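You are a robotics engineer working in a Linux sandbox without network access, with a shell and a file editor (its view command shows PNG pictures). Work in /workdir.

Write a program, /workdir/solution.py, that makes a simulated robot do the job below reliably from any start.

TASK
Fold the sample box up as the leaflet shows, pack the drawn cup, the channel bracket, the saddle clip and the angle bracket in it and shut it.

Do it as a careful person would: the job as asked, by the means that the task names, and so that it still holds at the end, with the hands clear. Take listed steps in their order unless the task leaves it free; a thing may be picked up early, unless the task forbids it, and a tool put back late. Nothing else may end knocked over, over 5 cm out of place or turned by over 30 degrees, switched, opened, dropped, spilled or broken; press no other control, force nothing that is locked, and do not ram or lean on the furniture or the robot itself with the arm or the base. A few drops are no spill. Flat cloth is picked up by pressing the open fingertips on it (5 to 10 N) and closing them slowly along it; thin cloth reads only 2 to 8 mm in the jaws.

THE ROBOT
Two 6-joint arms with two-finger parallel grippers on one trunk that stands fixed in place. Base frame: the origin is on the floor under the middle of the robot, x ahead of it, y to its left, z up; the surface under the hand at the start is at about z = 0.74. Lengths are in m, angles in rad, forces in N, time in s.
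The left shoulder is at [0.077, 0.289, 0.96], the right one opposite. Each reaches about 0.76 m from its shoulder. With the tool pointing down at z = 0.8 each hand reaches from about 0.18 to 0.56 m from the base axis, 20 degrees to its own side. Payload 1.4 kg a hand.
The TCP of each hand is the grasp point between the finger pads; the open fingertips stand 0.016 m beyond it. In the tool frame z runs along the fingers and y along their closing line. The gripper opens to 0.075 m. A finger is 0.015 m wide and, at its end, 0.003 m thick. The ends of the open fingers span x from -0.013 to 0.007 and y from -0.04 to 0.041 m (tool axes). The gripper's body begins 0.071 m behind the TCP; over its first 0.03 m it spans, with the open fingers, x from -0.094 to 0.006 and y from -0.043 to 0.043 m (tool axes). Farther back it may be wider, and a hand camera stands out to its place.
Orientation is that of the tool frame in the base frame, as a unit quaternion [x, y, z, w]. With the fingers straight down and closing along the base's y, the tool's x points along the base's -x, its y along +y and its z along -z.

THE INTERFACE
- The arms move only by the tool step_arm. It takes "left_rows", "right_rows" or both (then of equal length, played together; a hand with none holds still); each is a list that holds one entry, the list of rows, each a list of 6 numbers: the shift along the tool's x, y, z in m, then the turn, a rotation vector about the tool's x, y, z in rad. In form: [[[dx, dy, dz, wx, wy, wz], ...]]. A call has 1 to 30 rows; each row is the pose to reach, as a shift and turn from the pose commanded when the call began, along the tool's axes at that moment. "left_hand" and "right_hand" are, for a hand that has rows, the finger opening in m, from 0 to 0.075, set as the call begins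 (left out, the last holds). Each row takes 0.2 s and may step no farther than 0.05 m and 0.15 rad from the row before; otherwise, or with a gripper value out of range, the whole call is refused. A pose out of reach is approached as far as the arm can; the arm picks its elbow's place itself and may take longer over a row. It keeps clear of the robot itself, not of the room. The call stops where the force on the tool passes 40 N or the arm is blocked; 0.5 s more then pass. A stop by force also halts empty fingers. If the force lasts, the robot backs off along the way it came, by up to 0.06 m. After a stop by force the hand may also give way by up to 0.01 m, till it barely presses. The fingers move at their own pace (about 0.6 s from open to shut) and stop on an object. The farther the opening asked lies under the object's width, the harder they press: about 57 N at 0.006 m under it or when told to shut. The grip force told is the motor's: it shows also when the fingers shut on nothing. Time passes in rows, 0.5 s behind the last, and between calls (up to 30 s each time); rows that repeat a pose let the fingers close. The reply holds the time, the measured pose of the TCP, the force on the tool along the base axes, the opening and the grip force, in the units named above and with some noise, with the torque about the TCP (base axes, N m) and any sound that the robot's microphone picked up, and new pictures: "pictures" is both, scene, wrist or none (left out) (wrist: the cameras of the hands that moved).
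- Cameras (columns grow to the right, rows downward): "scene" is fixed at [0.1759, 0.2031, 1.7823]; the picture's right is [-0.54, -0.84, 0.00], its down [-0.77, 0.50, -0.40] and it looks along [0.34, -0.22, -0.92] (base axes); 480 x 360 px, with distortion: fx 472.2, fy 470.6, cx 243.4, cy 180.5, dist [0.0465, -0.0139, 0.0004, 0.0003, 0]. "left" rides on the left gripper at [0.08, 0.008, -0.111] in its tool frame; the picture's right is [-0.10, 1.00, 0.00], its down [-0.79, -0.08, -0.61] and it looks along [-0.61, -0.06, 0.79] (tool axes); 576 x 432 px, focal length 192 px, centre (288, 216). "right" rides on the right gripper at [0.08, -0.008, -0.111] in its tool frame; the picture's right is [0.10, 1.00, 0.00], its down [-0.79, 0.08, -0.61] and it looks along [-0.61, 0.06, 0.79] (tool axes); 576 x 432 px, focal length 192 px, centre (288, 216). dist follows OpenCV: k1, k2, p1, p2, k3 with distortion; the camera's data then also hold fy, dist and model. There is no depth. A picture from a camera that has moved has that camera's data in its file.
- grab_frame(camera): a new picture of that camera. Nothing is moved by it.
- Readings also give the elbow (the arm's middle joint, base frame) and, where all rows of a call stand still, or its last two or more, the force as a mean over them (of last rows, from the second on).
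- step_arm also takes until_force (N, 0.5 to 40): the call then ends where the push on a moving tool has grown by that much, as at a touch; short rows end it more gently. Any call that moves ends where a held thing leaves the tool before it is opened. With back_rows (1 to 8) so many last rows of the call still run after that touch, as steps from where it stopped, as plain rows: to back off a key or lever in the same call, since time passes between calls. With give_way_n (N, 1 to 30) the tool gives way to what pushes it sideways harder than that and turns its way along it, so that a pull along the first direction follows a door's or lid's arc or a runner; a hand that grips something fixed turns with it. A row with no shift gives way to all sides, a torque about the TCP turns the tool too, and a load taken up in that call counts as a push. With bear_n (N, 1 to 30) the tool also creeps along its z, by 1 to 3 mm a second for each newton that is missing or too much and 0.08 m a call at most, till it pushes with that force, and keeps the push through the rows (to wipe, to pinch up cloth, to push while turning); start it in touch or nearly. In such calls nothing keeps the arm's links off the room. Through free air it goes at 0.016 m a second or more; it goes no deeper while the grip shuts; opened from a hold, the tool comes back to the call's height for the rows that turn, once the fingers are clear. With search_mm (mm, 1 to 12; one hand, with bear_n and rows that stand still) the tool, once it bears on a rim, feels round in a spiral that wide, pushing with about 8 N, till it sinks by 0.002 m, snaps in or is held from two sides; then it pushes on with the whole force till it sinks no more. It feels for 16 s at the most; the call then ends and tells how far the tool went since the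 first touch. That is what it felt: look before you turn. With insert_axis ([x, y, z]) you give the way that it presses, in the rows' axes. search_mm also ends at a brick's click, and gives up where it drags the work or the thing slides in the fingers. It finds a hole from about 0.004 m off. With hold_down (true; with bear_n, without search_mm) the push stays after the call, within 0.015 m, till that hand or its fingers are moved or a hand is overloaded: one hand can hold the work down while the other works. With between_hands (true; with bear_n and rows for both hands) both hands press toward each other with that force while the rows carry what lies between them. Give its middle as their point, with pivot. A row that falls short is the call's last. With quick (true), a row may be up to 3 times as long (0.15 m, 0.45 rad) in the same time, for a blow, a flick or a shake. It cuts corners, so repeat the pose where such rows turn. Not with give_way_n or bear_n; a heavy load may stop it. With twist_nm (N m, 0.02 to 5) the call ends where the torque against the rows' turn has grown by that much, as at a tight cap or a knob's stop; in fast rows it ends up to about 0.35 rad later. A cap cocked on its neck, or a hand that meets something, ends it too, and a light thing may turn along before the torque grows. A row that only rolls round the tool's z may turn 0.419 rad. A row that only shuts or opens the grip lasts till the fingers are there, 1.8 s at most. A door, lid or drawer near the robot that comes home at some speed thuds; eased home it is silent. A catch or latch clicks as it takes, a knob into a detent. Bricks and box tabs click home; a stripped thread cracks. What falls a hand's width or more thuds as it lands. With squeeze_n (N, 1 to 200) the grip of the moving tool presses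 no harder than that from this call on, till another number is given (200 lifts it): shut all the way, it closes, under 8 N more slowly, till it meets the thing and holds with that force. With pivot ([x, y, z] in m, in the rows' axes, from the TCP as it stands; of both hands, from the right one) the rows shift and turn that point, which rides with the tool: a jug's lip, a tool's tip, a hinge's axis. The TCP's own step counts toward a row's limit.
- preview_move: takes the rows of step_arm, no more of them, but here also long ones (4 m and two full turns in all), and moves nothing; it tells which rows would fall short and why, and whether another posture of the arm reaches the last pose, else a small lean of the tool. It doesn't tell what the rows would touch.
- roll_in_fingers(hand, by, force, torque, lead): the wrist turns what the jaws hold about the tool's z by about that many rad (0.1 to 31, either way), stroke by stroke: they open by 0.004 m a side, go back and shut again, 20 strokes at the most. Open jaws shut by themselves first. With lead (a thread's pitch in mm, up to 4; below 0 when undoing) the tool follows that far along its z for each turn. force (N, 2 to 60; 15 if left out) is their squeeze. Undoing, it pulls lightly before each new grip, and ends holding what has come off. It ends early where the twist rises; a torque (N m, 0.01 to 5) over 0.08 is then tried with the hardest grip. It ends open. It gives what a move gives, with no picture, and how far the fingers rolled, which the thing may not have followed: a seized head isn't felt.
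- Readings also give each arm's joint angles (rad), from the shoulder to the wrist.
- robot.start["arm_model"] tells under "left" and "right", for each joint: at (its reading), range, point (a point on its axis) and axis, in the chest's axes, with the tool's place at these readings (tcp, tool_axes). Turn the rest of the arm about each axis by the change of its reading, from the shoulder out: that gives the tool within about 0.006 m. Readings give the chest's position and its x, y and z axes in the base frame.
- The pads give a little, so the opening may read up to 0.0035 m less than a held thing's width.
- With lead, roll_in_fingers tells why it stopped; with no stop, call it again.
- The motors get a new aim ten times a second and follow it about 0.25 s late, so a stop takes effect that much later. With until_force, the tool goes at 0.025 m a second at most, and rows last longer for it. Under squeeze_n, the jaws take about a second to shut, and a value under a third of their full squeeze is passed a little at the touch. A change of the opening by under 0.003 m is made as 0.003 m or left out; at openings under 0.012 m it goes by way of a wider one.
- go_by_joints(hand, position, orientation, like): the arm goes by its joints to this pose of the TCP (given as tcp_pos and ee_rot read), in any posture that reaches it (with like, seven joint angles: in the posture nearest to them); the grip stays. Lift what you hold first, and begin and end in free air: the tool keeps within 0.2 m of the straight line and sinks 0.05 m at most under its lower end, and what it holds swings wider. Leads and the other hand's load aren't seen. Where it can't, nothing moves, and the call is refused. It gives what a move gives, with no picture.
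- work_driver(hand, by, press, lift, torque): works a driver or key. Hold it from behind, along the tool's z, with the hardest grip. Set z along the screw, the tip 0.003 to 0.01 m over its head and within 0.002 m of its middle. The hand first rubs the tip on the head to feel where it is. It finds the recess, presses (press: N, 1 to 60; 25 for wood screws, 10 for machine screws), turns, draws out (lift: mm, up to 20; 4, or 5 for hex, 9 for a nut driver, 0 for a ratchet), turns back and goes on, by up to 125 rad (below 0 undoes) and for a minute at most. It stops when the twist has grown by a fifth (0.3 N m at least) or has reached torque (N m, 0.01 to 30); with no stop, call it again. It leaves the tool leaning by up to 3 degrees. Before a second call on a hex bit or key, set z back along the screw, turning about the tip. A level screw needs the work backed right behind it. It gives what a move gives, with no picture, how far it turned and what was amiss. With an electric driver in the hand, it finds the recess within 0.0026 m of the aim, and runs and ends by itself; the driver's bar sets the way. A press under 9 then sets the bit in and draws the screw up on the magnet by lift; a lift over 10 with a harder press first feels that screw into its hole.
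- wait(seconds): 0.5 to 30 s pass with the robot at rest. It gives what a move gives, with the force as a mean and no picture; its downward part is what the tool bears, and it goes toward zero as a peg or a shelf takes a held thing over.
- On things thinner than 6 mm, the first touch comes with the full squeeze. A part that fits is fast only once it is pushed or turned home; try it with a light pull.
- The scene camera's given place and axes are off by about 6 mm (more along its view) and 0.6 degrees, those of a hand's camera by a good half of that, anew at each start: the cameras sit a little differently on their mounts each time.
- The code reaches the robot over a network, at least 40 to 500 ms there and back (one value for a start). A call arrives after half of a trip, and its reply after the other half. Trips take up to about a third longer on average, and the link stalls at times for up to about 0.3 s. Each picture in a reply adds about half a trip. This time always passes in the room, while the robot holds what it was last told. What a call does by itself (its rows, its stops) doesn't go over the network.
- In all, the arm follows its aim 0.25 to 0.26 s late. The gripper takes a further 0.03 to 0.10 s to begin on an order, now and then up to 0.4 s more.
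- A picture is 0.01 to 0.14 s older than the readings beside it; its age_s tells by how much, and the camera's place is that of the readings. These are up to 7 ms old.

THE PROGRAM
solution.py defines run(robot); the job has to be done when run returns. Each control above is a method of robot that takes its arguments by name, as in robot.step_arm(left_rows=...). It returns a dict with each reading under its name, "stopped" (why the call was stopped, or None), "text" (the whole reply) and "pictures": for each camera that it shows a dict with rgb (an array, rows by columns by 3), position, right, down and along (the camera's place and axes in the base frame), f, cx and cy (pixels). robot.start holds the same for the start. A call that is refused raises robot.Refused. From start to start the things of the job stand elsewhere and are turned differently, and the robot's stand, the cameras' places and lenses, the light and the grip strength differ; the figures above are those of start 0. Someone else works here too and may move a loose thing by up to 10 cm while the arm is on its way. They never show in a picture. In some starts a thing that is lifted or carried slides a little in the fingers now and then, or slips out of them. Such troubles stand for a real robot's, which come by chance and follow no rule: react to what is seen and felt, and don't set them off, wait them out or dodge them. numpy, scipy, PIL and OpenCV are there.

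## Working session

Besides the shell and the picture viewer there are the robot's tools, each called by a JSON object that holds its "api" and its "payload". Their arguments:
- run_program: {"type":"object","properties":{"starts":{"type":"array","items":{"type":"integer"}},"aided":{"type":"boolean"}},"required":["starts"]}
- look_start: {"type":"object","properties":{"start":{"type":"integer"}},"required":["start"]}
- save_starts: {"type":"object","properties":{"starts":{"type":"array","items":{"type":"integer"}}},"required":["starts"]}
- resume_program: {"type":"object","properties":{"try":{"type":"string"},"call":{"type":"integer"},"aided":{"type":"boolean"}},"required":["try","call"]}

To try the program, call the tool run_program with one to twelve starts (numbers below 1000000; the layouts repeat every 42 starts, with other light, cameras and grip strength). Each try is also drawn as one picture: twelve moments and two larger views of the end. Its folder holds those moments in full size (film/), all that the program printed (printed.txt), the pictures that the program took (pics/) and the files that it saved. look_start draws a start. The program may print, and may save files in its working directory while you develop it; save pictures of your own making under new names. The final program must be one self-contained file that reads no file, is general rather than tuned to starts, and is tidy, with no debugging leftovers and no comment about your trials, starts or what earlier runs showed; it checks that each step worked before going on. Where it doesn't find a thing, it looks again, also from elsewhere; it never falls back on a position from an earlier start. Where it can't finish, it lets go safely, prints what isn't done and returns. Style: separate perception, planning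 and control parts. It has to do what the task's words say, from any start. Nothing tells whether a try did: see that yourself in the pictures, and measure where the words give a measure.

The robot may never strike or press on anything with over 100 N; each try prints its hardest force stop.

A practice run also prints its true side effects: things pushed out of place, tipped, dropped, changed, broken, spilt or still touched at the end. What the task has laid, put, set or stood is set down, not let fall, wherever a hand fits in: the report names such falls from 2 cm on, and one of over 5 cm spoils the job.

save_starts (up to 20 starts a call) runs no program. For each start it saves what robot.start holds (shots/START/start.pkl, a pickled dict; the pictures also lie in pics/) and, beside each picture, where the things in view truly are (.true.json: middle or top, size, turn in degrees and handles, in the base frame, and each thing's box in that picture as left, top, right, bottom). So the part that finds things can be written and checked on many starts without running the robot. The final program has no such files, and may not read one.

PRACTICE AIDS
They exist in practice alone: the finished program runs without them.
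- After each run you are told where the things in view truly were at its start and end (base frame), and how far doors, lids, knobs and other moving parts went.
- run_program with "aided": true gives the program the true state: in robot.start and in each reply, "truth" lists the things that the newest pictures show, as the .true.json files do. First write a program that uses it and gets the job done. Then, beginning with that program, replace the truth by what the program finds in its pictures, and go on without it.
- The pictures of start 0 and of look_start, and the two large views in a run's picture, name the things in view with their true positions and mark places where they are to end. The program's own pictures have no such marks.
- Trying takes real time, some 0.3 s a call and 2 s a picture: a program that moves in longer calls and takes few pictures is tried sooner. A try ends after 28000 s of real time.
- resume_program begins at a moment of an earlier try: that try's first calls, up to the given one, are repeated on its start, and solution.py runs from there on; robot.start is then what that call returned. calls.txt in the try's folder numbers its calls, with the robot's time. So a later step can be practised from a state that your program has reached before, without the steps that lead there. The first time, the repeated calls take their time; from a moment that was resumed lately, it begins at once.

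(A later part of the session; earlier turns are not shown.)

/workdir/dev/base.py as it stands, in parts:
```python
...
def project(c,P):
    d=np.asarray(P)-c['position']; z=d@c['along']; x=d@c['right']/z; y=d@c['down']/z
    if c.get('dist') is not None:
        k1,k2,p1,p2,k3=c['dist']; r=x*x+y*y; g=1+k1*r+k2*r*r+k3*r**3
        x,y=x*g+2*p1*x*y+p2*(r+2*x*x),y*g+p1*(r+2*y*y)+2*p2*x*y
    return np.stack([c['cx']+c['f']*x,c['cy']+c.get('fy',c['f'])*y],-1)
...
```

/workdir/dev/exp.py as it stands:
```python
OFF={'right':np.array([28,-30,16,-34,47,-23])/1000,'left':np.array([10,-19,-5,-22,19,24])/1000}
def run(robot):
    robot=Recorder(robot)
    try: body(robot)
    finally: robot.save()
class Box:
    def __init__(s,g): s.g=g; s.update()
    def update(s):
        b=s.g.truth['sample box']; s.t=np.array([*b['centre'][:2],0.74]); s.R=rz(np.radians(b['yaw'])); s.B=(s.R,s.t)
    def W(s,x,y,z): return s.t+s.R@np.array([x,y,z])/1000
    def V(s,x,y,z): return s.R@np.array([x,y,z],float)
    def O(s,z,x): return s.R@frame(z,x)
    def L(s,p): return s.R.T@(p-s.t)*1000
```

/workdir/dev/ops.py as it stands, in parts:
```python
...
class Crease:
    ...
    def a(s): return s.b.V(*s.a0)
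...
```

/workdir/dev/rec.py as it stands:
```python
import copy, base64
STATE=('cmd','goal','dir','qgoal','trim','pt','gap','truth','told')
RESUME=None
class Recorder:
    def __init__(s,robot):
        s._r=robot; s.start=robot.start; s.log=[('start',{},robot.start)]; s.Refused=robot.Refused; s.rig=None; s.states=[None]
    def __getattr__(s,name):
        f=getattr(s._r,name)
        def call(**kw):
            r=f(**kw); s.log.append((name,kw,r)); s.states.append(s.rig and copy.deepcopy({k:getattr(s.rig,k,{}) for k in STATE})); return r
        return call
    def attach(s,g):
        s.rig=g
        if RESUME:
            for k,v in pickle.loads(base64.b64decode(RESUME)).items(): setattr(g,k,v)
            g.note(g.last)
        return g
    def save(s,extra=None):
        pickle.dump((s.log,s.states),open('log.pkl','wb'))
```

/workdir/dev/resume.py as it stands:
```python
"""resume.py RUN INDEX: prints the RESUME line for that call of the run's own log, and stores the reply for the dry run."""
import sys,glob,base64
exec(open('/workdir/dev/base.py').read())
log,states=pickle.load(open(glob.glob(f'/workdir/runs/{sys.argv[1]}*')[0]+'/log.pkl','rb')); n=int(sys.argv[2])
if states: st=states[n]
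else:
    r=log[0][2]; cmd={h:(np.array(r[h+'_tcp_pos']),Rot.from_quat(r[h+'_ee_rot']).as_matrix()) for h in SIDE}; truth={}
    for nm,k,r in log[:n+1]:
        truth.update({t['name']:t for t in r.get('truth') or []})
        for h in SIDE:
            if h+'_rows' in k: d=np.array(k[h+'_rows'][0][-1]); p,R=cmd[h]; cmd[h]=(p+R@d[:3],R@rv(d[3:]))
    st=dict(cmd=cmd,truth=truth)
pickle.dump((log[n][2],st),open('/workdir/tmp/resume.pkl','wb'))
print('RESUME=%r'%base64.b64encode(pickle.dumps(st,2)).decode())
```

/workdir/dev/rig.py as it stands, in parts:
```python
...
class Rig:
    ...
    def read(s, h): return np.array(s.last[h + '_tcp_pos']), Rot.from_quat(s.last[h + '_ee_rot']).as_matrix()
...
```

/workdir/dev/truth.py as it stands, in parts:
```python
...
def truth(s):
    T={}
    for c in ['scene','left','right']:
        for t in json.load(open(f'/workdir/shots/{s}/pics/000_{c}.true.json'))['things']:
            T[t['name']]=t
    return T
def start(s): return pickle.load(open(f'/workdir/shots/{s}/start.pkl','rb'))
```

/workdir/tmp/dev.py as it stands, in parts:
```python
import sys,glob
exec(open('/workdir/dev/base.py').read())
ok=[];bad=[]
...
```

{"api": "resume_program", "payload": {"try": "runs/038_start40", "call": 360, "aided": true}}

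```text
start 40: the program ran to its end; ended at 771 s after 22 calls; force stops 0; side effects: none; picture: runs/045_start40/film.png
truly, at the start (base frame, m): sample box middle [0.407, -0.031, 0.741], turned -6.0 degrees; drawn cup middle [0.383, -0.358, 0.749], turned 87.0 degrees; sample box inside top [0.407, -0.029, 0.743], turned -6.0 degrees; channel bracket middle [0.32, -0.323, 0.749], turned 113.0 degrees; saddle clip middle [0.374, 0.359, 0.749], turned -81.0 degrees; angle bracket middle [0.492, 0.403, 0.749], turned 139.0 degrees; sample box left front ear middle [0.284, -0.126, 0.741], turned to -0.0 degrees (shut 90.0, open 0.0); sample box front wall middle [0.395, -0.137, 0.741], turned to -0.0 degrees (shut 90.0, open 0.0); sample box left side middle [0.295, -0.019, 0.741], turned to 0.0 degrees (shut 90.0, open 0.0); sample box wall top middle [0.392, -0.166, 0.741], turned to -0.0 degrees (shut 90.0, open 0.0); sample box inner wall middle [0.389, -0.194, 0.741], turned to -0.0 degrees (shut 90.0, open 0.0); sample box left back ear middle [0.307, 0.087, 0.741], turned to 0.0 degrees (shut 90.0, open 0.0); sample box left lid wing middle [0.328, 0.191, 0.741], turned to 0.0 degrees (shut 90.0, open 0.0); sample box right front ear middle [0.507, -0.149, 0.741], turned to -0.0 degrees (shut 90.0, open 0.0); sample box back wall middle [0.418, 0.076, 0.741], turned to -0.0 degrees (shut 90.0, open 0.0); sample box right side middle [0.518, -0.042, 0.741], turned to 0.0 degrees (shut 90.0, open 0.0)
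truly, at the end (base frame, m): sample box middle [0.39, -0.041, 0.741], turned 0.0 degrees; drawn cup middle [0.383, -0.358, 0.749], turned 87.0 degrees; sample box inside top [0.39, -0.039, 0.743], turned 0.0 degrees; channel bracket middle [0.32, -0.323, 0.749], turned 113.0 degrees; saddle clip middle [0.374, 0.359, 0.749], turned -81.0 degrees; angle bracket middle [0.492, 0.403, 0.749], turned 139.0 degrees; sample box wall top middle [0.39, -0.119, 0.793], turned to 90.4 degrees (shut 90.0, open 0.0); sample box lid middle [0.39, -0.034, 0.789], turned to 94.7 degrees (shut 90.0, open 0.0); sample box inner wall middle [0.39, -0.116, 0.767], turned to 88.8 degrees (shut 90.0, open 0.0); sample box front wall middle [0.39, -0.123, 0.767], turned to 89.4 degrees (shut 90.0, open 0.0); sample box lid flap middle [0.39, -0.111, 0.765], turned to 85.0 degrees (shut 90.0, open 0.0); sample box left front ear middle [0.332, -0.119, 0.767], turned to 89.6 degrees (shut 90.0, open 0.0); sample box left lid wing middle [0.308, -0.036, 0.769], turned to 90.6 degrees (shut 90.0, open 0.0); sample box right side middle [0.477, -0.041, 0.767], turned to 89.7 degrees (shut 90.0, open 0.0); sample box left side middle [0.304, -0.04, 0.767], turned to 90.2 degrees (shut 90.0, open 0.0); sample box back wall middle [0.39, 0.042, 0.767], turned to 87.7 degrees (shut 90.0, open 0.0)
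truly, parts that move: sample box left front ear turns from 90 (shut) to 0 (open) degrees: -0 at the start, -0 to 89.6 on the way, 89.6 at the end; sample box front wall turns from 90 (shut) to 0 (open) degrees: -0 at the start, -0 to 89.4 on the way, 89.4 at the end; sample box left side turns from 90 (shut) to 0 (open) degrees: 0 at the start, 0 to 90.2 on the way, 90.2 at the end; sample box wall top turns from 90 (shut) to 0 (open) degrees: -0 at the start, -0 to 90.4 on the way, 90.4 at the end; sample box inner wall turns from 90 (shut) to 0 (open) degrees: -0 at the start, -0 to 88.8 on the way, 88.8 at the end; sample box left back ear turns from 90 (shut) to 0 (open) degrees: 0 at the start, 0 to 90 on the way, 89.7 at the end; sample box left lid wing turns from 90 (shut) to 0 (open) degrees: 0 at the start, 0 to 90.6 on the way, 90.6 at the end; sample box right front ear turns from 90 (shut) to 0 (open) degrees: -0 at the start, -0 to -0 on the way, -0 at the end
vblock l t702 tip 1,87,40 err 1,4,1 gap 69.8 1 l=55 rbe=90 (0.39, -0.033, 0.741, 0.0, 0)
above r t706 tip -0,-26,183 err -0,0,-0 gap 59.8 0  (0.39, -0.034, 0.741, 0.0, 0)
66 r t708 tip -1,-42,107 err -1,0,-2 gap 59.8 0 l=65 
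(66, 116) r t710 tip 2,-21,102 err 2,3,1 gap 59.8 0  (0.391, -0.033, 0.741, 0.0, 0)
(66, 100) r t711 tip 2,-7,94 err 2,2,-0 gap 60.1 1 lf=89 
(66, 87) r t713 tip 1,5,88 err 1,2,-1 gap 60.1 2 bw=87 l=69 lf=113 
(71, 87) r t714 tip 1,2,82 err 1,3,0 gap 60.5 2 l=74 
(76, 87) r t715 tip 1,0,75 err 1,3,0 gap 60.1 2 l=78 
(80, 87) r t716 tip 1,-1,70 err 1,3,1 gap 60.5 3 l=82 
open r t717 tip 1,-6,70 err 1,-1,1 gap 74.9 0 lf=93 (0.39, -0.041, 0.741, 0.0, 0)
flat r t719 tip 1,-10,50 err 1,-2,-4 gap 74.9 0 l=94 lf=86 
up r t721 tip 1,-26,119 err 1,-0,-0 gap 74.9 0  
away l t723 tip 1,185,138 err 1,1,-0 gap 69.5 0  
down r t727 tip -7,-58,48 err -7,-5,-7 gap 0.0 40  
free r t739 tip -0,-54,124 err -0,-1,0 gap 0.0 40  
free l t770 tip 3,192,141 err 3,1,3 gap 69.5 0
```

```bash
cd /workdir; cat dev/vis0.py dev/truth.py; ls runs | tr '\n' ' '; ls shots/3 shots/3/pics; cat shots/3/pics/*scene*true.json | head -c 1500; python3 - <<'P'
import pickle,numpy as np,cv2
ims=[]
for n in (1,3,13,18,22,29):
    s=pickle.load(open(f'shots/{n}/start.pkl','rb'))
    row=[cv2.resize(s['pictures'][c]['rgb'],(320,240),interpolation=cv2.INTER_AREA) for c in ('left','scene','right')]
    ims.append(np.hstack(row))
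W=np.vstack([np.hstack(ims[i:i+2]) for i in (0,2,4)]); cv2.imwrite('tmp/a.png',W[...,::-1])
print({k:(v if k!='rgb' else v.shape) for k,v in s['pictures']['left'].items()})
P
```

```text
from scipy.optimize import least_squares
def sample(img,uv):
    uv=np.asarray(uv,np.float32)-0.5
    return cv2.remap(img,uv[...,0],uv[...,1],cv2.INTER_LINEAR,borderMode=cv2.BORDER_CONSTANT,borderValue=(np.nan,)*4)
def moved(c,x):
    R=rv(x[3:6]);d=dict(c);d['position']=c['position']+x[:3]
    for k in ['right','down','along']: d[k]=R@c[k]
    return d
def pnp(c,Rb,tb,angles={},only=None,ranges=(30,20,12,8,5,3,3)):
    im=cv2.GaussianBlur(c['rgb'].astype(np.float32),(0,0),0.7)
    k=(im[...,0]-im[...,2])/(im[...,0]+im[...,2]+10)
    card=(k>0.08)&(im[...,0]>im[...,1]); al=np.median(im[...,2][card]/im[...,0][card])
    tab=im[...,2]-al*im[...,0]
    x=np.zeros(6)
    for L in ranges:
        cc=moved(c,x); o=outline_points(angles,Rb.T@(cc['position']-tb)); m=o['free']
        if only is not None: m&=np.isin(o['own'],[list(PANELS).index(n) for n in only])
        P=o['P']@Rb.T+tb; m&=(P-cc['position'])@cc['along']>0.03; P=P[m]
        uv=project(cc,P); t=project(cc,P+0.001*o['along'][m]@Rb.T)-uv; n=np.c_[t[:,1],-t[:,0]]; n/=np.linalg.norm(n,axis=1)[:,None]
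        n*=np.sign(((project(cc,P+0.001*o['out'][m]@Rb.T)-uv)*n).sum(1))[:,None]
        s=np.arange(-L-6,L+6.1,0.5); G=uv[:,None]+n[:,None]*s[None,:,None]
        T=sample(tab,G);K=sample(k,G)
        g=(T[:,14:-10]-T[:,10:-14]); ok=(K[:,2:-22]>0.06)&(K[:,18:-6]<-0.06)
        g=np.nan_to_num(g*ok); j=g.argmax(1); i=np.arange(len(j)); good=(g[i,j]>8)&(j>0)&(j<g.shape[1]-1)
        a,b,d=g[i,np.maximum(j-1,0)],g[i,j],g[i,np.minimum(j+1,g.shape[1]-1)]
        off=s[12:-12][j]+0.5*0.5*(a-d)/np.minimum(a-2*b+d,-1e-6)
        tgt=(uv+n*off[:,None])[good];P=P[good];n=n[good]
        f=lambda x: np.r_[((project(moved(c,x),P)-tgt)*n).sum(1),x[:3]/0.01*0.5,x[3:]/0.06*0.5]
        r=least_squares(f,x,loss='cauchy',f_scale=max(0.5,L/5),x_scale=[.01]*3+[.05]*3);x=r.x
    res=f(x)[:-6]; J=r.jac; cov=np.linalg.inv(J.T@J)
    return moved(c,x),x,(len(res),(abs(res)<1).mean(),np.median(abs(res))),cov,(P,tgt,n,res)
def draw(c,Rb,tb,angles={},scale=2):
    im=cv2.resize(c['rgb'],None,fx=scale,fy=scale,interpolation=cv2.INTER_CUBIC)
    o=outline_points(angles,Rb.T@(c['position']-tb));P=o['P']@Rb.T+tb;m=(P-c['position'])@c['along']>0.02
    for (u,v),f in zip(project(c,P[m])*scale,o['free'][m]):
        if abs(u)<5000 and abs(v)<5000: cv2.circle(im,(int(u),int(v)),1,(255,0,0) if f else (0,255,0),-1)
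    return im
def tile(ims,n,path='tmp/a.png'):
    h=max(i.shape[0] for i in ims);w=max(i.shape[1] for i in ims)
    W=np.zeros((h*((len(ims)+n-1)//n),w*n,3),np.uint8)
    for k,i in enumerate(ims): W[h*(k//n):h*(k//n)+i.shape[0],w*(k%n):w*(k%n)+i.shape[1]]=i
    cv2.imwrite(path,W[...,::-1])
import json,pickle,numpy as np
def truth(s):
    T={}
    for c in ['scene','left','right']:
        for t in json.load(open(f'/workdir/shots/{s}/pics/000_{c}.true.json'))['things']:
            T[t['name']]=t
    return T
def start(s): return pickle.load(open(f'/workdir/shots/{s}/start.pkl','rb'))
004_start0 005_start0 006_start21 007_start40 008_start40 009_start40 009_start9 010_start40 011_start40 012_start40 013_start40 014_start40 015_start40 016_start40 017_start40 018_start40 019_start40 020_start40 021_start40 022_start40 023_start40 024_start40 025_start40 026_start40 027_start40 028_start40 029_start40 030_start40 031_start40 032_start40 033_start40 034_start40 035_start40 036_start40 037_start40 038_start40 039_start40 040_start40 041_start40 042_start40 043_start40 044_start40 045_start40 shots/3:
pics
start.pkl

shots/3/pics:
000_left.json
000_left.png
000_left.true.json
000_right.json
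000_right.png
000_right.true.json
000_scene.json
000_scene.png
000_scene.true.json
{"time_s": 0.0, "things": [{"name": "sample box", "centre": [0.355, -0.083, 0.741], "size": [0.173, 0.163, 0.003], "yaw": 11.0, "tilt": 0, "foot_top_z": [0.74, 0.743], "box": [234, 137, 307, 208]}, {"name": "drawn cup", "centre": [0.515, -0.343, 0.749], "size": [0.04, 0.04, 0.018], "yaw": 175.0, "tilt": 0, "foot_top_z": [0.74, 0.758]}, {"name": "sample box inside", "top": [0.355, -0.082, 0.743], "size": [0.146, 0.126], "yaw": 11.0}, {"name": "channel bracket", "centre": [0.251, -0.311, 0.749], "size": [0.03, 0.046, 0.018], "yaw": 7.0, "tilt": 0, "foot_top_z": [0.74, 0.758], "box": [342, 177, 362, 193]}, {"name": "saddle clip", "centre": [0.541, 0.164, 0.749], "size": [0.052, 0.024, 0.018], "yaw": 59.0, "tilt": 0, "foot_top_z": [0.74, 0.758], "box": [170, 129, 185, 139]}, {"name": "angle bracket", "centre": [0.289, 0.432, 0.749], "size": [0.036, 0.032, 0.018], "yaw": 38.0, "tilt": 0, "foot_top_z": [0.74, 0.758], "box": [99, 225, 115, 240]}, {"name": "sample box inner wall", "centre": [0.387, -0.245, 0.741], "handles": [[0.391, -0.262, 0.741]], "moves": "turns", "axis": [-0.98, -0.2, 0.0], "pivot": [0.382, -0.22, 0.741], "now": -0.0, "shut_open": [90.0, 0.0], "box": [298, 126, 337, 176]}, {"name": "sample box wall top", "centre": [0.382, -0.217, 0.741], "moves": "turns", "axis": [-0.98, -0.2, 0.0], "pivot": [0.381, -0.213, 0.741], "now": -0.0, "shut_open": [90.0, 0.0], "box": [297, 130, 323, 177]}, {"name": "sample box front wall", "centre": [0.376, -0.189, 0.741], "moves": "tu{'position': array([0.1831, 0.0789, 1.0947]), 'right': array([ 0.1002,  0.9949, -0.0121]), 'down': array([ 0.7864, -0.0718,  0.6136]), 'along': array([ 0.6095, -0.0711, -0.7896]), 'f': 192.5, 'cx': 288.0, 'cy': 216.0,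 'age_s': 0.13, 'rgb': (432, 576, 3)}
```

View /workdir/tmp/a.png

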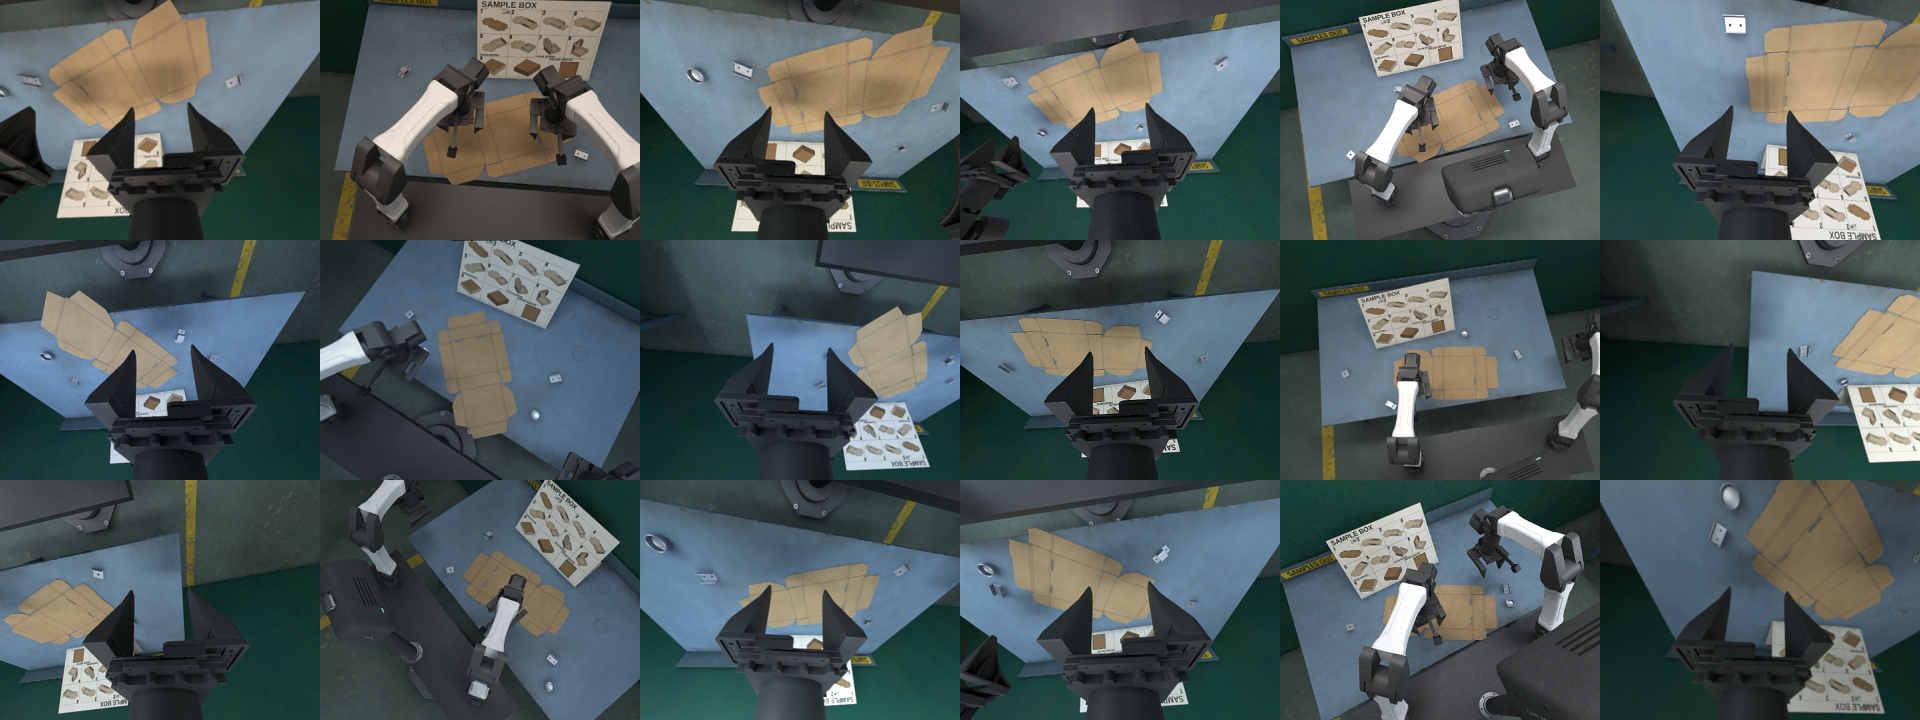

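```bash
cd /workdir; cat > tmp/top.py <<'P'
exec(open('dev/base.py').read()); exec(open('dev/truth.py').read())
ims=[]
xs,ys=np.meshgrid(np.arange(0.95,0.1,-0.005),np.arange(0.7,-0.7,-0.005),indexing='ij'); G=np.stack([xs,ys,0*xs+0.74],-1)
far=[]
for n in range(42):
    s=start(n); T=truth(n); c=s['pictures']['scene']
    uv=project(c,G).astype(np.float32); im=cv2.remap(c['rgb'],uv[...,0],uv[...,1],cv2.INTER_LINEAR)
    px=lambda p:(int((0.7-p[1])/0.005),int((0.95-p[0])/0.005))
    cv2.rectangle(im,px((0.385+0.138,0.28)),px((0.385-0.138,-0.28)),(255,255,0),1)
    for k in ('drawn cup','channel bracket','saddle clip','angle bracket'):
        if k in T:
            p=T[k]['centre']; cv2.circle(im,px(p),7,(255,0,0),1); d=min(np.hypot(p[0]-0.06,p[1]-y) for y in (0.3,-0.3))
            if d>0.53: far.append((n,k[:5],p[:2],round(d,2)))
        else: far.append((n,k,'unseen'))
    cv2.putText(im,str(n),(3,14),0,.55,(255,255,255),2); ims.append(im)
    if abs(np.array(s['chest position'])-[0,0,0.96]).max()>0.001: print(n,s['chest position'])
print(far)
print(sorted({(tuple(np.round(start(n)['left_tcp_pos'],1)),tuple(np.round(start(n)['right_tcp_pos'],1))) for n in range(42)}).__repr__().replace('np.float64',''))
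W=np.vstack([np.hstack(ims[i:i+6]) for i in range(0,42,6)]); cv2.imwrite('tmp/a.png',W[...,::-1])
P
python3 tmp/top.py
```

```text
[(0, 'angle', [0.644, 0.26], np.float64(0.59)), (1, 'saddl', [0.591, 0.391], np.float64(0.54)), (2, 'chann', [0.587, -0.12], np.float64(0.56)), (2, 'angle', [0.569, 0.498], np.float64(0.55)), (5, 'saddl', [0.591, 0.312], np.float64(0.53)), (6, 'chann', [0.622, -0.192], np.float64(0.57)), (8, 'chann', [0.703, -0.278], np.float64(0.64)), (9, 'chann', [0.602, -0.085], np.float64(0.58)), (10, 'saddl', [0.635, 0.299], np.float64(0.58)), (13, 'chann', [0.599, -0.311], np.float64(0.54)), (14, 'angle', [0.647, 0.261], np.float64(0.59)), (16, 'chann', [0.759, -0.227], np.float64(0.7)), (16, 'angle', [0.706, 0.214], np.float64(0.65)), (18, 'drawn', [0.653, -0.024], np.float64(0.65)), (18, 'angle', [0.54, 0.604], np.float64(0.57)), (20, 'chann', [0.591, -0.241], np.float64(0.53)), (23, 'chann', [0.627, -0.213], np.float64(0.57)), (23, 'saddl', [0.708, 0.313], np.float64(0.65)), (24, 'chann', [0.628, -0.35], np.float64(0.57)), (25, 'drawn', [0.6, -0.189], np.float64(0.55)), (25, 'saddl', [0.565, 0.477], np.float64(0.54)), (26, 'drawn', [0.75, -0.249], np.float64(0.69)), (26, 'saddl', [0.648, 0.365], np.float64(0.59)), (28, 'drawn', [0.624, -0.319], np.float64(0.56)), (33, 'saddl', [0.611, 0.3], np.float64(0.55)), (35, 'drawn', [0.629, -0.231], np.float64(0.57)), (36, 'drawn', [0.636, -0.213], np.float64(0.58)), (36, 'saddl', [0.639, 0.246], np.float64(0.58)), (36, 'angle', [0.651, 0.328], np.float64(0.59)), (38, 'saddl', [0.645, 0.353], np.float64(0.59)), (39, 'chann', [0.569, -0.451], np.float64(0.53)), (39, 'angle', [0.617, 0.173], np.float64(0.57)), (41, 'drawn', [0.629, -0.256], np.float64(0.57)), (41, 'chann', [0.704, -0.267], np.float64(0.64)), (41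, 'angle', [0.587, 0.394], np.float64(0.54))]
[(((0.3), (0.1), (1.0)), ((0.3), (-0.5), (1.0))), (((0.3), (0.1), (1.0)), ((0.3), (-0.2), (1.0))), (((0.3), (0.1), (1.0)), ((0.3), (-0.1), (1.0))), (((0.3), (0.1), (1.0)), ((0.4), (-0.3), (1.0))), (((0.3), (0.1), (1.0)), ((0.4), (-0.2), (1.0))), (((0.3), (0.2), (1.0)), ((0.3), (-0.5), (1.0))), (((0.3), (0.2), (1.0)), ((0.3), (-0.4), (1.0))), (((0.3), (0.2), (1.0)), ((0.3), (-0.1), (1.0))), (((0.3), (0.2), (1.0)), ((0.3), (-0.0), (1.0))), (((0.3), (0.3), (1.0)), ((0.3), (-0.4), (0.9))), (((0.3), (0.3), (1.0)), ((0.3), (-0.1), (1.0))), (((0.3), (0.3), (1.0)), ((0.4), (-0.4), (1.0))), (((0.3), (0.4), (1.0)), ((0.3), (-0.2), (1.0))), (((0.3), (0.4), (1.0)), ((0.3), (-0.1), (1.0))), (((0.3), (0.5), (1.0)), ((0.3), (-0.5), (1.0))), (((0.3), (0.6), (1.0)), ((0.3), (-0.1), (1.0))), (((0.4), (0.2), (1.0)), ((0.3), (-0.5), (1.0))), (((0.4), (0.2), (1.0)), ((0.3), (-0.4), (1.0))), (((0.4), (0.2), (1.0)), ((0.3), (-0.2), (1.0))), (((0.4), (0.2), (1.0)), ((0.3), (-0.1), (1.0))), (((0.4), (0.2), (1.0)), ((0.4), (-0.2), (1.0))), (((0.4), (0.3), (1.0)), ((0.3), (-0.0), (1.0)))]
```

View /workdir/tmp/a.png

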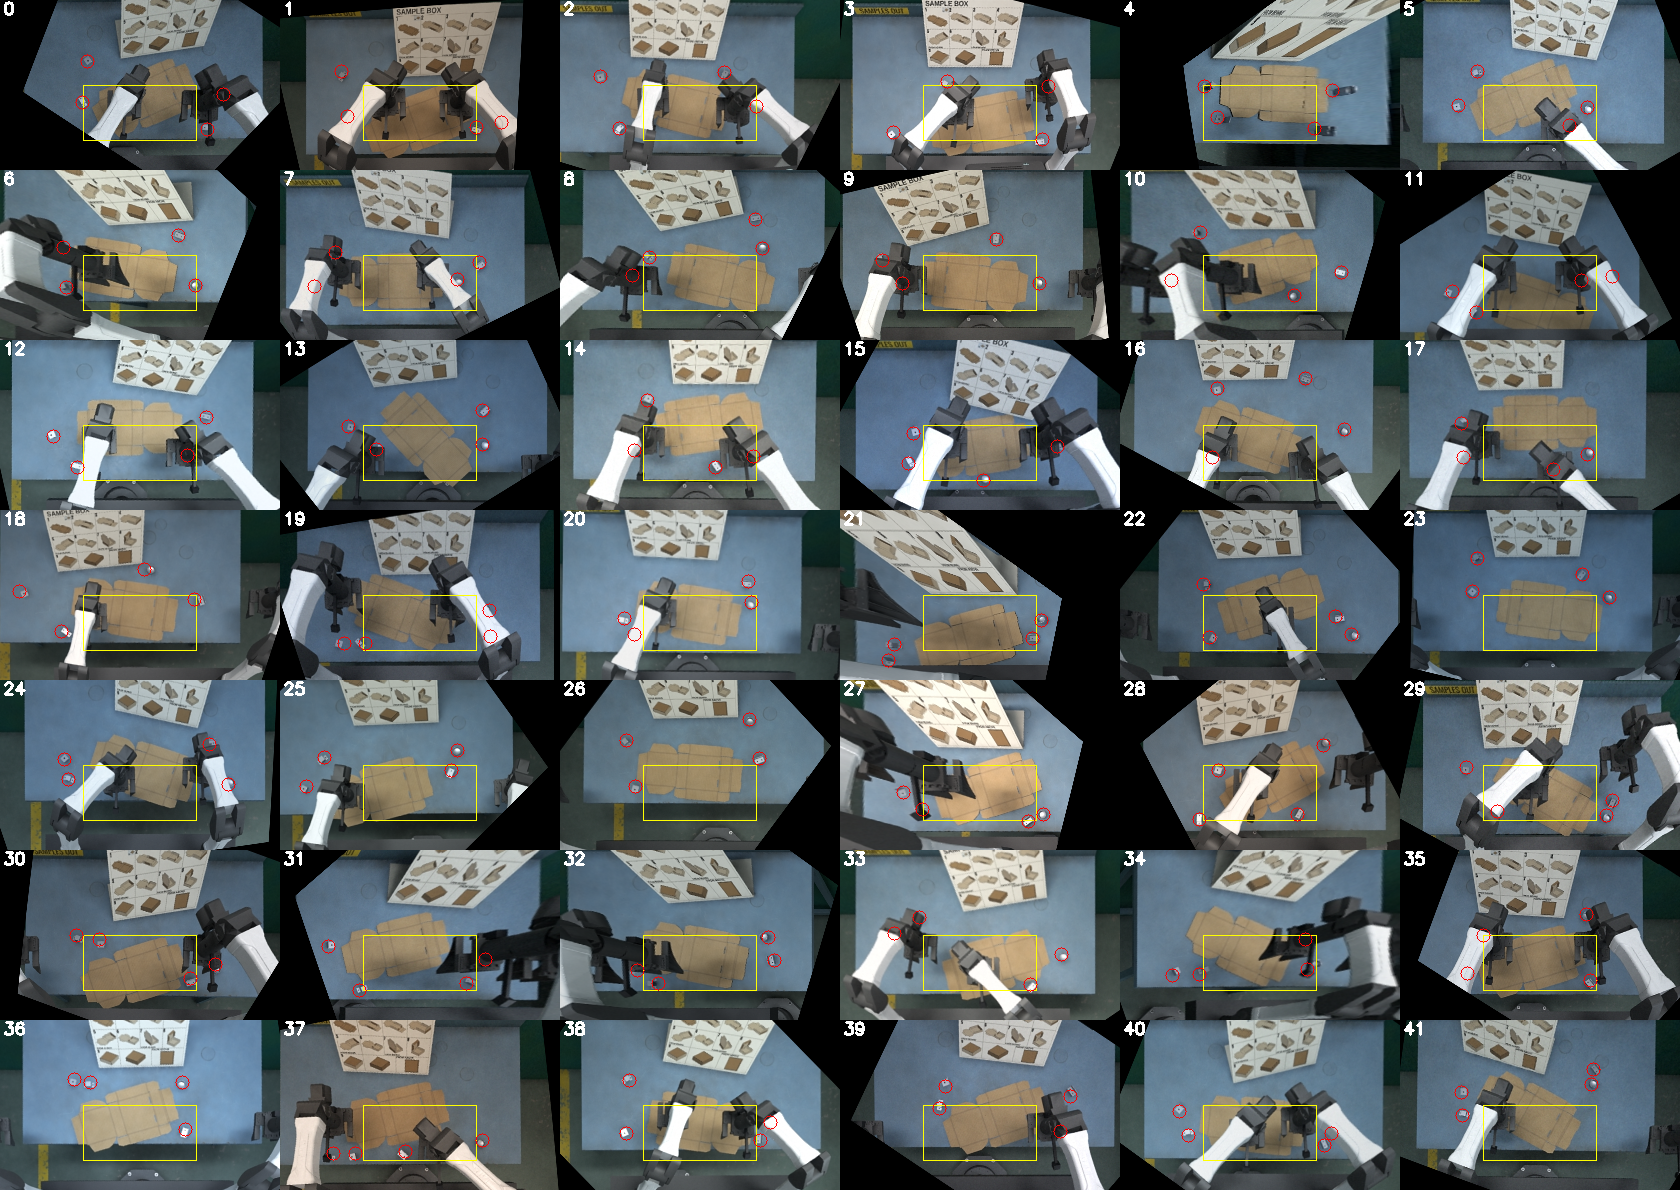

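```bash
cd /workdir; ls; wc -l dev/*.py; cat mk.sh; cat dev/base.py
```

```text
dev
mk.sh
pics
runs
shots
solution.py
start0
tmp
   68 dev/base.py
   26 dev/body.py
   12 dev/clear.py
   25 dev/dry.py
   27 dev/e1.py
   21 dev/e10.py
   14 dev/e11.py
   10 dev/e12.py
    9 dev/e13.py
    4 dev/e14.py
   20 dev/e2.py
   34 dev/e3.py
   41 dev/e4.py
   35 dev/e5.py
   12 dev/e6.py
   26 dev/e7.py
   30 dev/e8.py
   21 dev/e9.py
   13 dev/exp.py
   75 dev/model.py
  199 dev/ops.py
   19 dev/rec.py
   14 dev/resume.py
  108 dev/rig.py
   16 dev/sheet.py
    8 dev/truth.py
   42 dev/vis0.py
  929 total
cd /workdir; cat dev/base.py dev/rec.py dev/body.py dev/rig.py dev/exp.py dev/ops.py dev/$1.py > solution.py
if [ -n "$2" ]; then python3 dev/resume.py $2 $3 >> solution.py; fi
python3 dev/dry.py 40 2>&1 | uniq | head -${4:-14}
import numpy as np, cv2, time, pickle
from scipy.spatial.transform import Rotation as Rot
np.set_printoptions(precision=4,suppress=True,linewidth=170)
def unit(v):
    v=np.asarray(v,float); return v/np.linalg.norm(v)
def rv(v): return Rot.from_rotvec(v).as_matrix()
def logr(R): return Rot.from_matrix(R).as_rotvec()
def frame(z,x):
    z=unit(z); x=np.asarray(x,float); x=unit(x-z*(x@z)); return np.column_stack([x,np.cross(z,x),z])
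VERB=False
DOWN=frame([0,0,-1],[-1,0,0])
class Rig:
    def __init__(s,robot):
        s.r=robot; s.last=robot.start; s.cmd={h:s.pose(h) for h in ('left','right')}
    def pose(s,h): return np.array(s.last[h+'_tcp_pos']),Rot.from_quat(s.last[h+'_ee_rot']).as_matrix()
    def rows(s,h,p,R,n):
        p0,R0=s.cmd[h]; d=R0.T@(p-p0); w=logr(R0.T@R)
        return [[*(d*(i+1)/n),*(w*(i+1)/n)] for i in range(n)]
    def go(s,goals,speed=0.04,hands={},hold=1,**kw):
        n=1
        for h,(p,R) in goals.items():
            p0,R0=s.cmd[h]
            n=max(n,int(np.ceil(np.linalg.norm(p-p0)/speed)),int(np.ceil(np.linalg.norm(logr(R0.T@R))/0.14)))
        a={}
        for h,(p,R) in goals.items():
            r=s.rows(h,np.array(p,float),R,n); r+= [r[-1]]*hold
            a[h+'_rows']=[[[float(x) for x in q] for q in r]]
            if h in hands: a[h+'_hand']=hands[h]
        s.last=s.r.step_arm(**a,**kw)
        for h,(p,R) in goals.items():
            s.cmd[h]=(np.array(p,float),R)
            pm,Rm=s.pose(h)
            if VERB: print(h,"t",s.last['clock'],'err',(pm-p)*1000,np.degrees(logr(Rm@R.T)),'F',s.last[h+'_ft_force'],s.last['stopped'])
        return s.last
LO=np.array([-2.583,-1.536,0.035,-1.536,0.035,-2.059]);HI=np.array([3.019,2.059,3.054,1.536,3.107,2.059])
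SIDE={'left':1,'right':-1}
def rz(a): c,s=np.cos(a),np.sin(a); return np.array([[c,-s,0],[s,c,0],[0,0,1]])
def ry(a): c,s=np.cos(a),np.sin(a); return np.array([[c,0,s],[0,1,0],[-s,0,c]])
def rx(a): c,s=np.cos(a),np.sin(a); return np.array([[1,0,0],[0,c,-s],[0,s,c]])
L1=0.264;L2=np.hypot(0.245,0.06);A2=np.arctan2(0.06,0.245)
def fk(h,q):
    s=SIDE[h]; R=rz(-s*q[0]); p=np.array([0.06,0.3*s,0.96])+R@[0.02,0,0]; pts=[p]
    R=R@ry(q[1]); p=p+R@[0,0,L1]; pts.append(p)
    R=R@ry(q[2]-np.pi/2); p=p+R@[0.245,0,0.06]; pts.append(p)
    R=R@ry(q[3]-np.pi/2); p=p+R@[0,0,-0.074]; pts.append(p)
    R=R@rx(s*(q[4]-np.pi/2))@rz(s*q[5])@DOWN
    return p+R@[0.044,0,0.1663],R,pts
def ik(h,p,R):
    s=SIDE[h]; W=p-R@[0.044,0,0.1663]-[0.06,0.3*s,0.96]
    yaw=np.arctan2(W[1],W[0]); M=rz(-yaw)@R@DOWN.T
    b=np.arcsin(np.clip(-M[1,2],-1,1)); pitch=np.arctan2(M[0,2],M[2,2]); roll=np.arctan2(M[1,0],M[1,1])
    r=np.hypot(W[0],W[1])-0.02+0.074*np.sin(pitch); z=W[2]+0.074*np.cos(pitch)
    d=np.hypot(r,z); reach=L1+L2-d
    c=np.clip((d*d-L1*L1-L2*L2)/(2*L1*L2),-1,1); e=np.arccos(c)
    q1=np.arctan2(r,z)-np.arctan2(L2*np.sin(e),L1+L2*c); q2=e+A2
    q=np.array([-s*yaw,q1,q2,pitch+np.pi-q1-q2,s*b+np.pi/2,s*roll])
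    return q,reach,min((q-LO).min(),(HI-q).min())
def project(c,P):
    d=np.asarray(P)-c['position']; z=d@c['along']; x=d@c['right']/z; y=d@c['down']/z
    if c.get('dist') is not None:
        k1,k2,p1,p2,k3=c['dist']; r=x*x+y*y; g=1+k1*r+k2*r*r+k3*r**3
        x,y=x*g+2*p1*x*y+p2*(r+2*x*x),y*g+p1*(r+2*y*y)+2*p2*x*y
    return np.stack([c['cx']+c['f']*x,c['cy']+c.get('fy',c['f'])*y],-1)
def jac(h,q,point=np.zeros(3)):
    p,R,_=fk(h,q); J=np.zeros((6,6))
    for j in range(6):
        p2,R2,_=fk(h,q+1e-5*np.eye(6)[j]); J[:3,j]=(p2+R2@point-p-R@point)/1e-5; J[3:,j]=logr(R2@R.T)/1e-5
    return J
```

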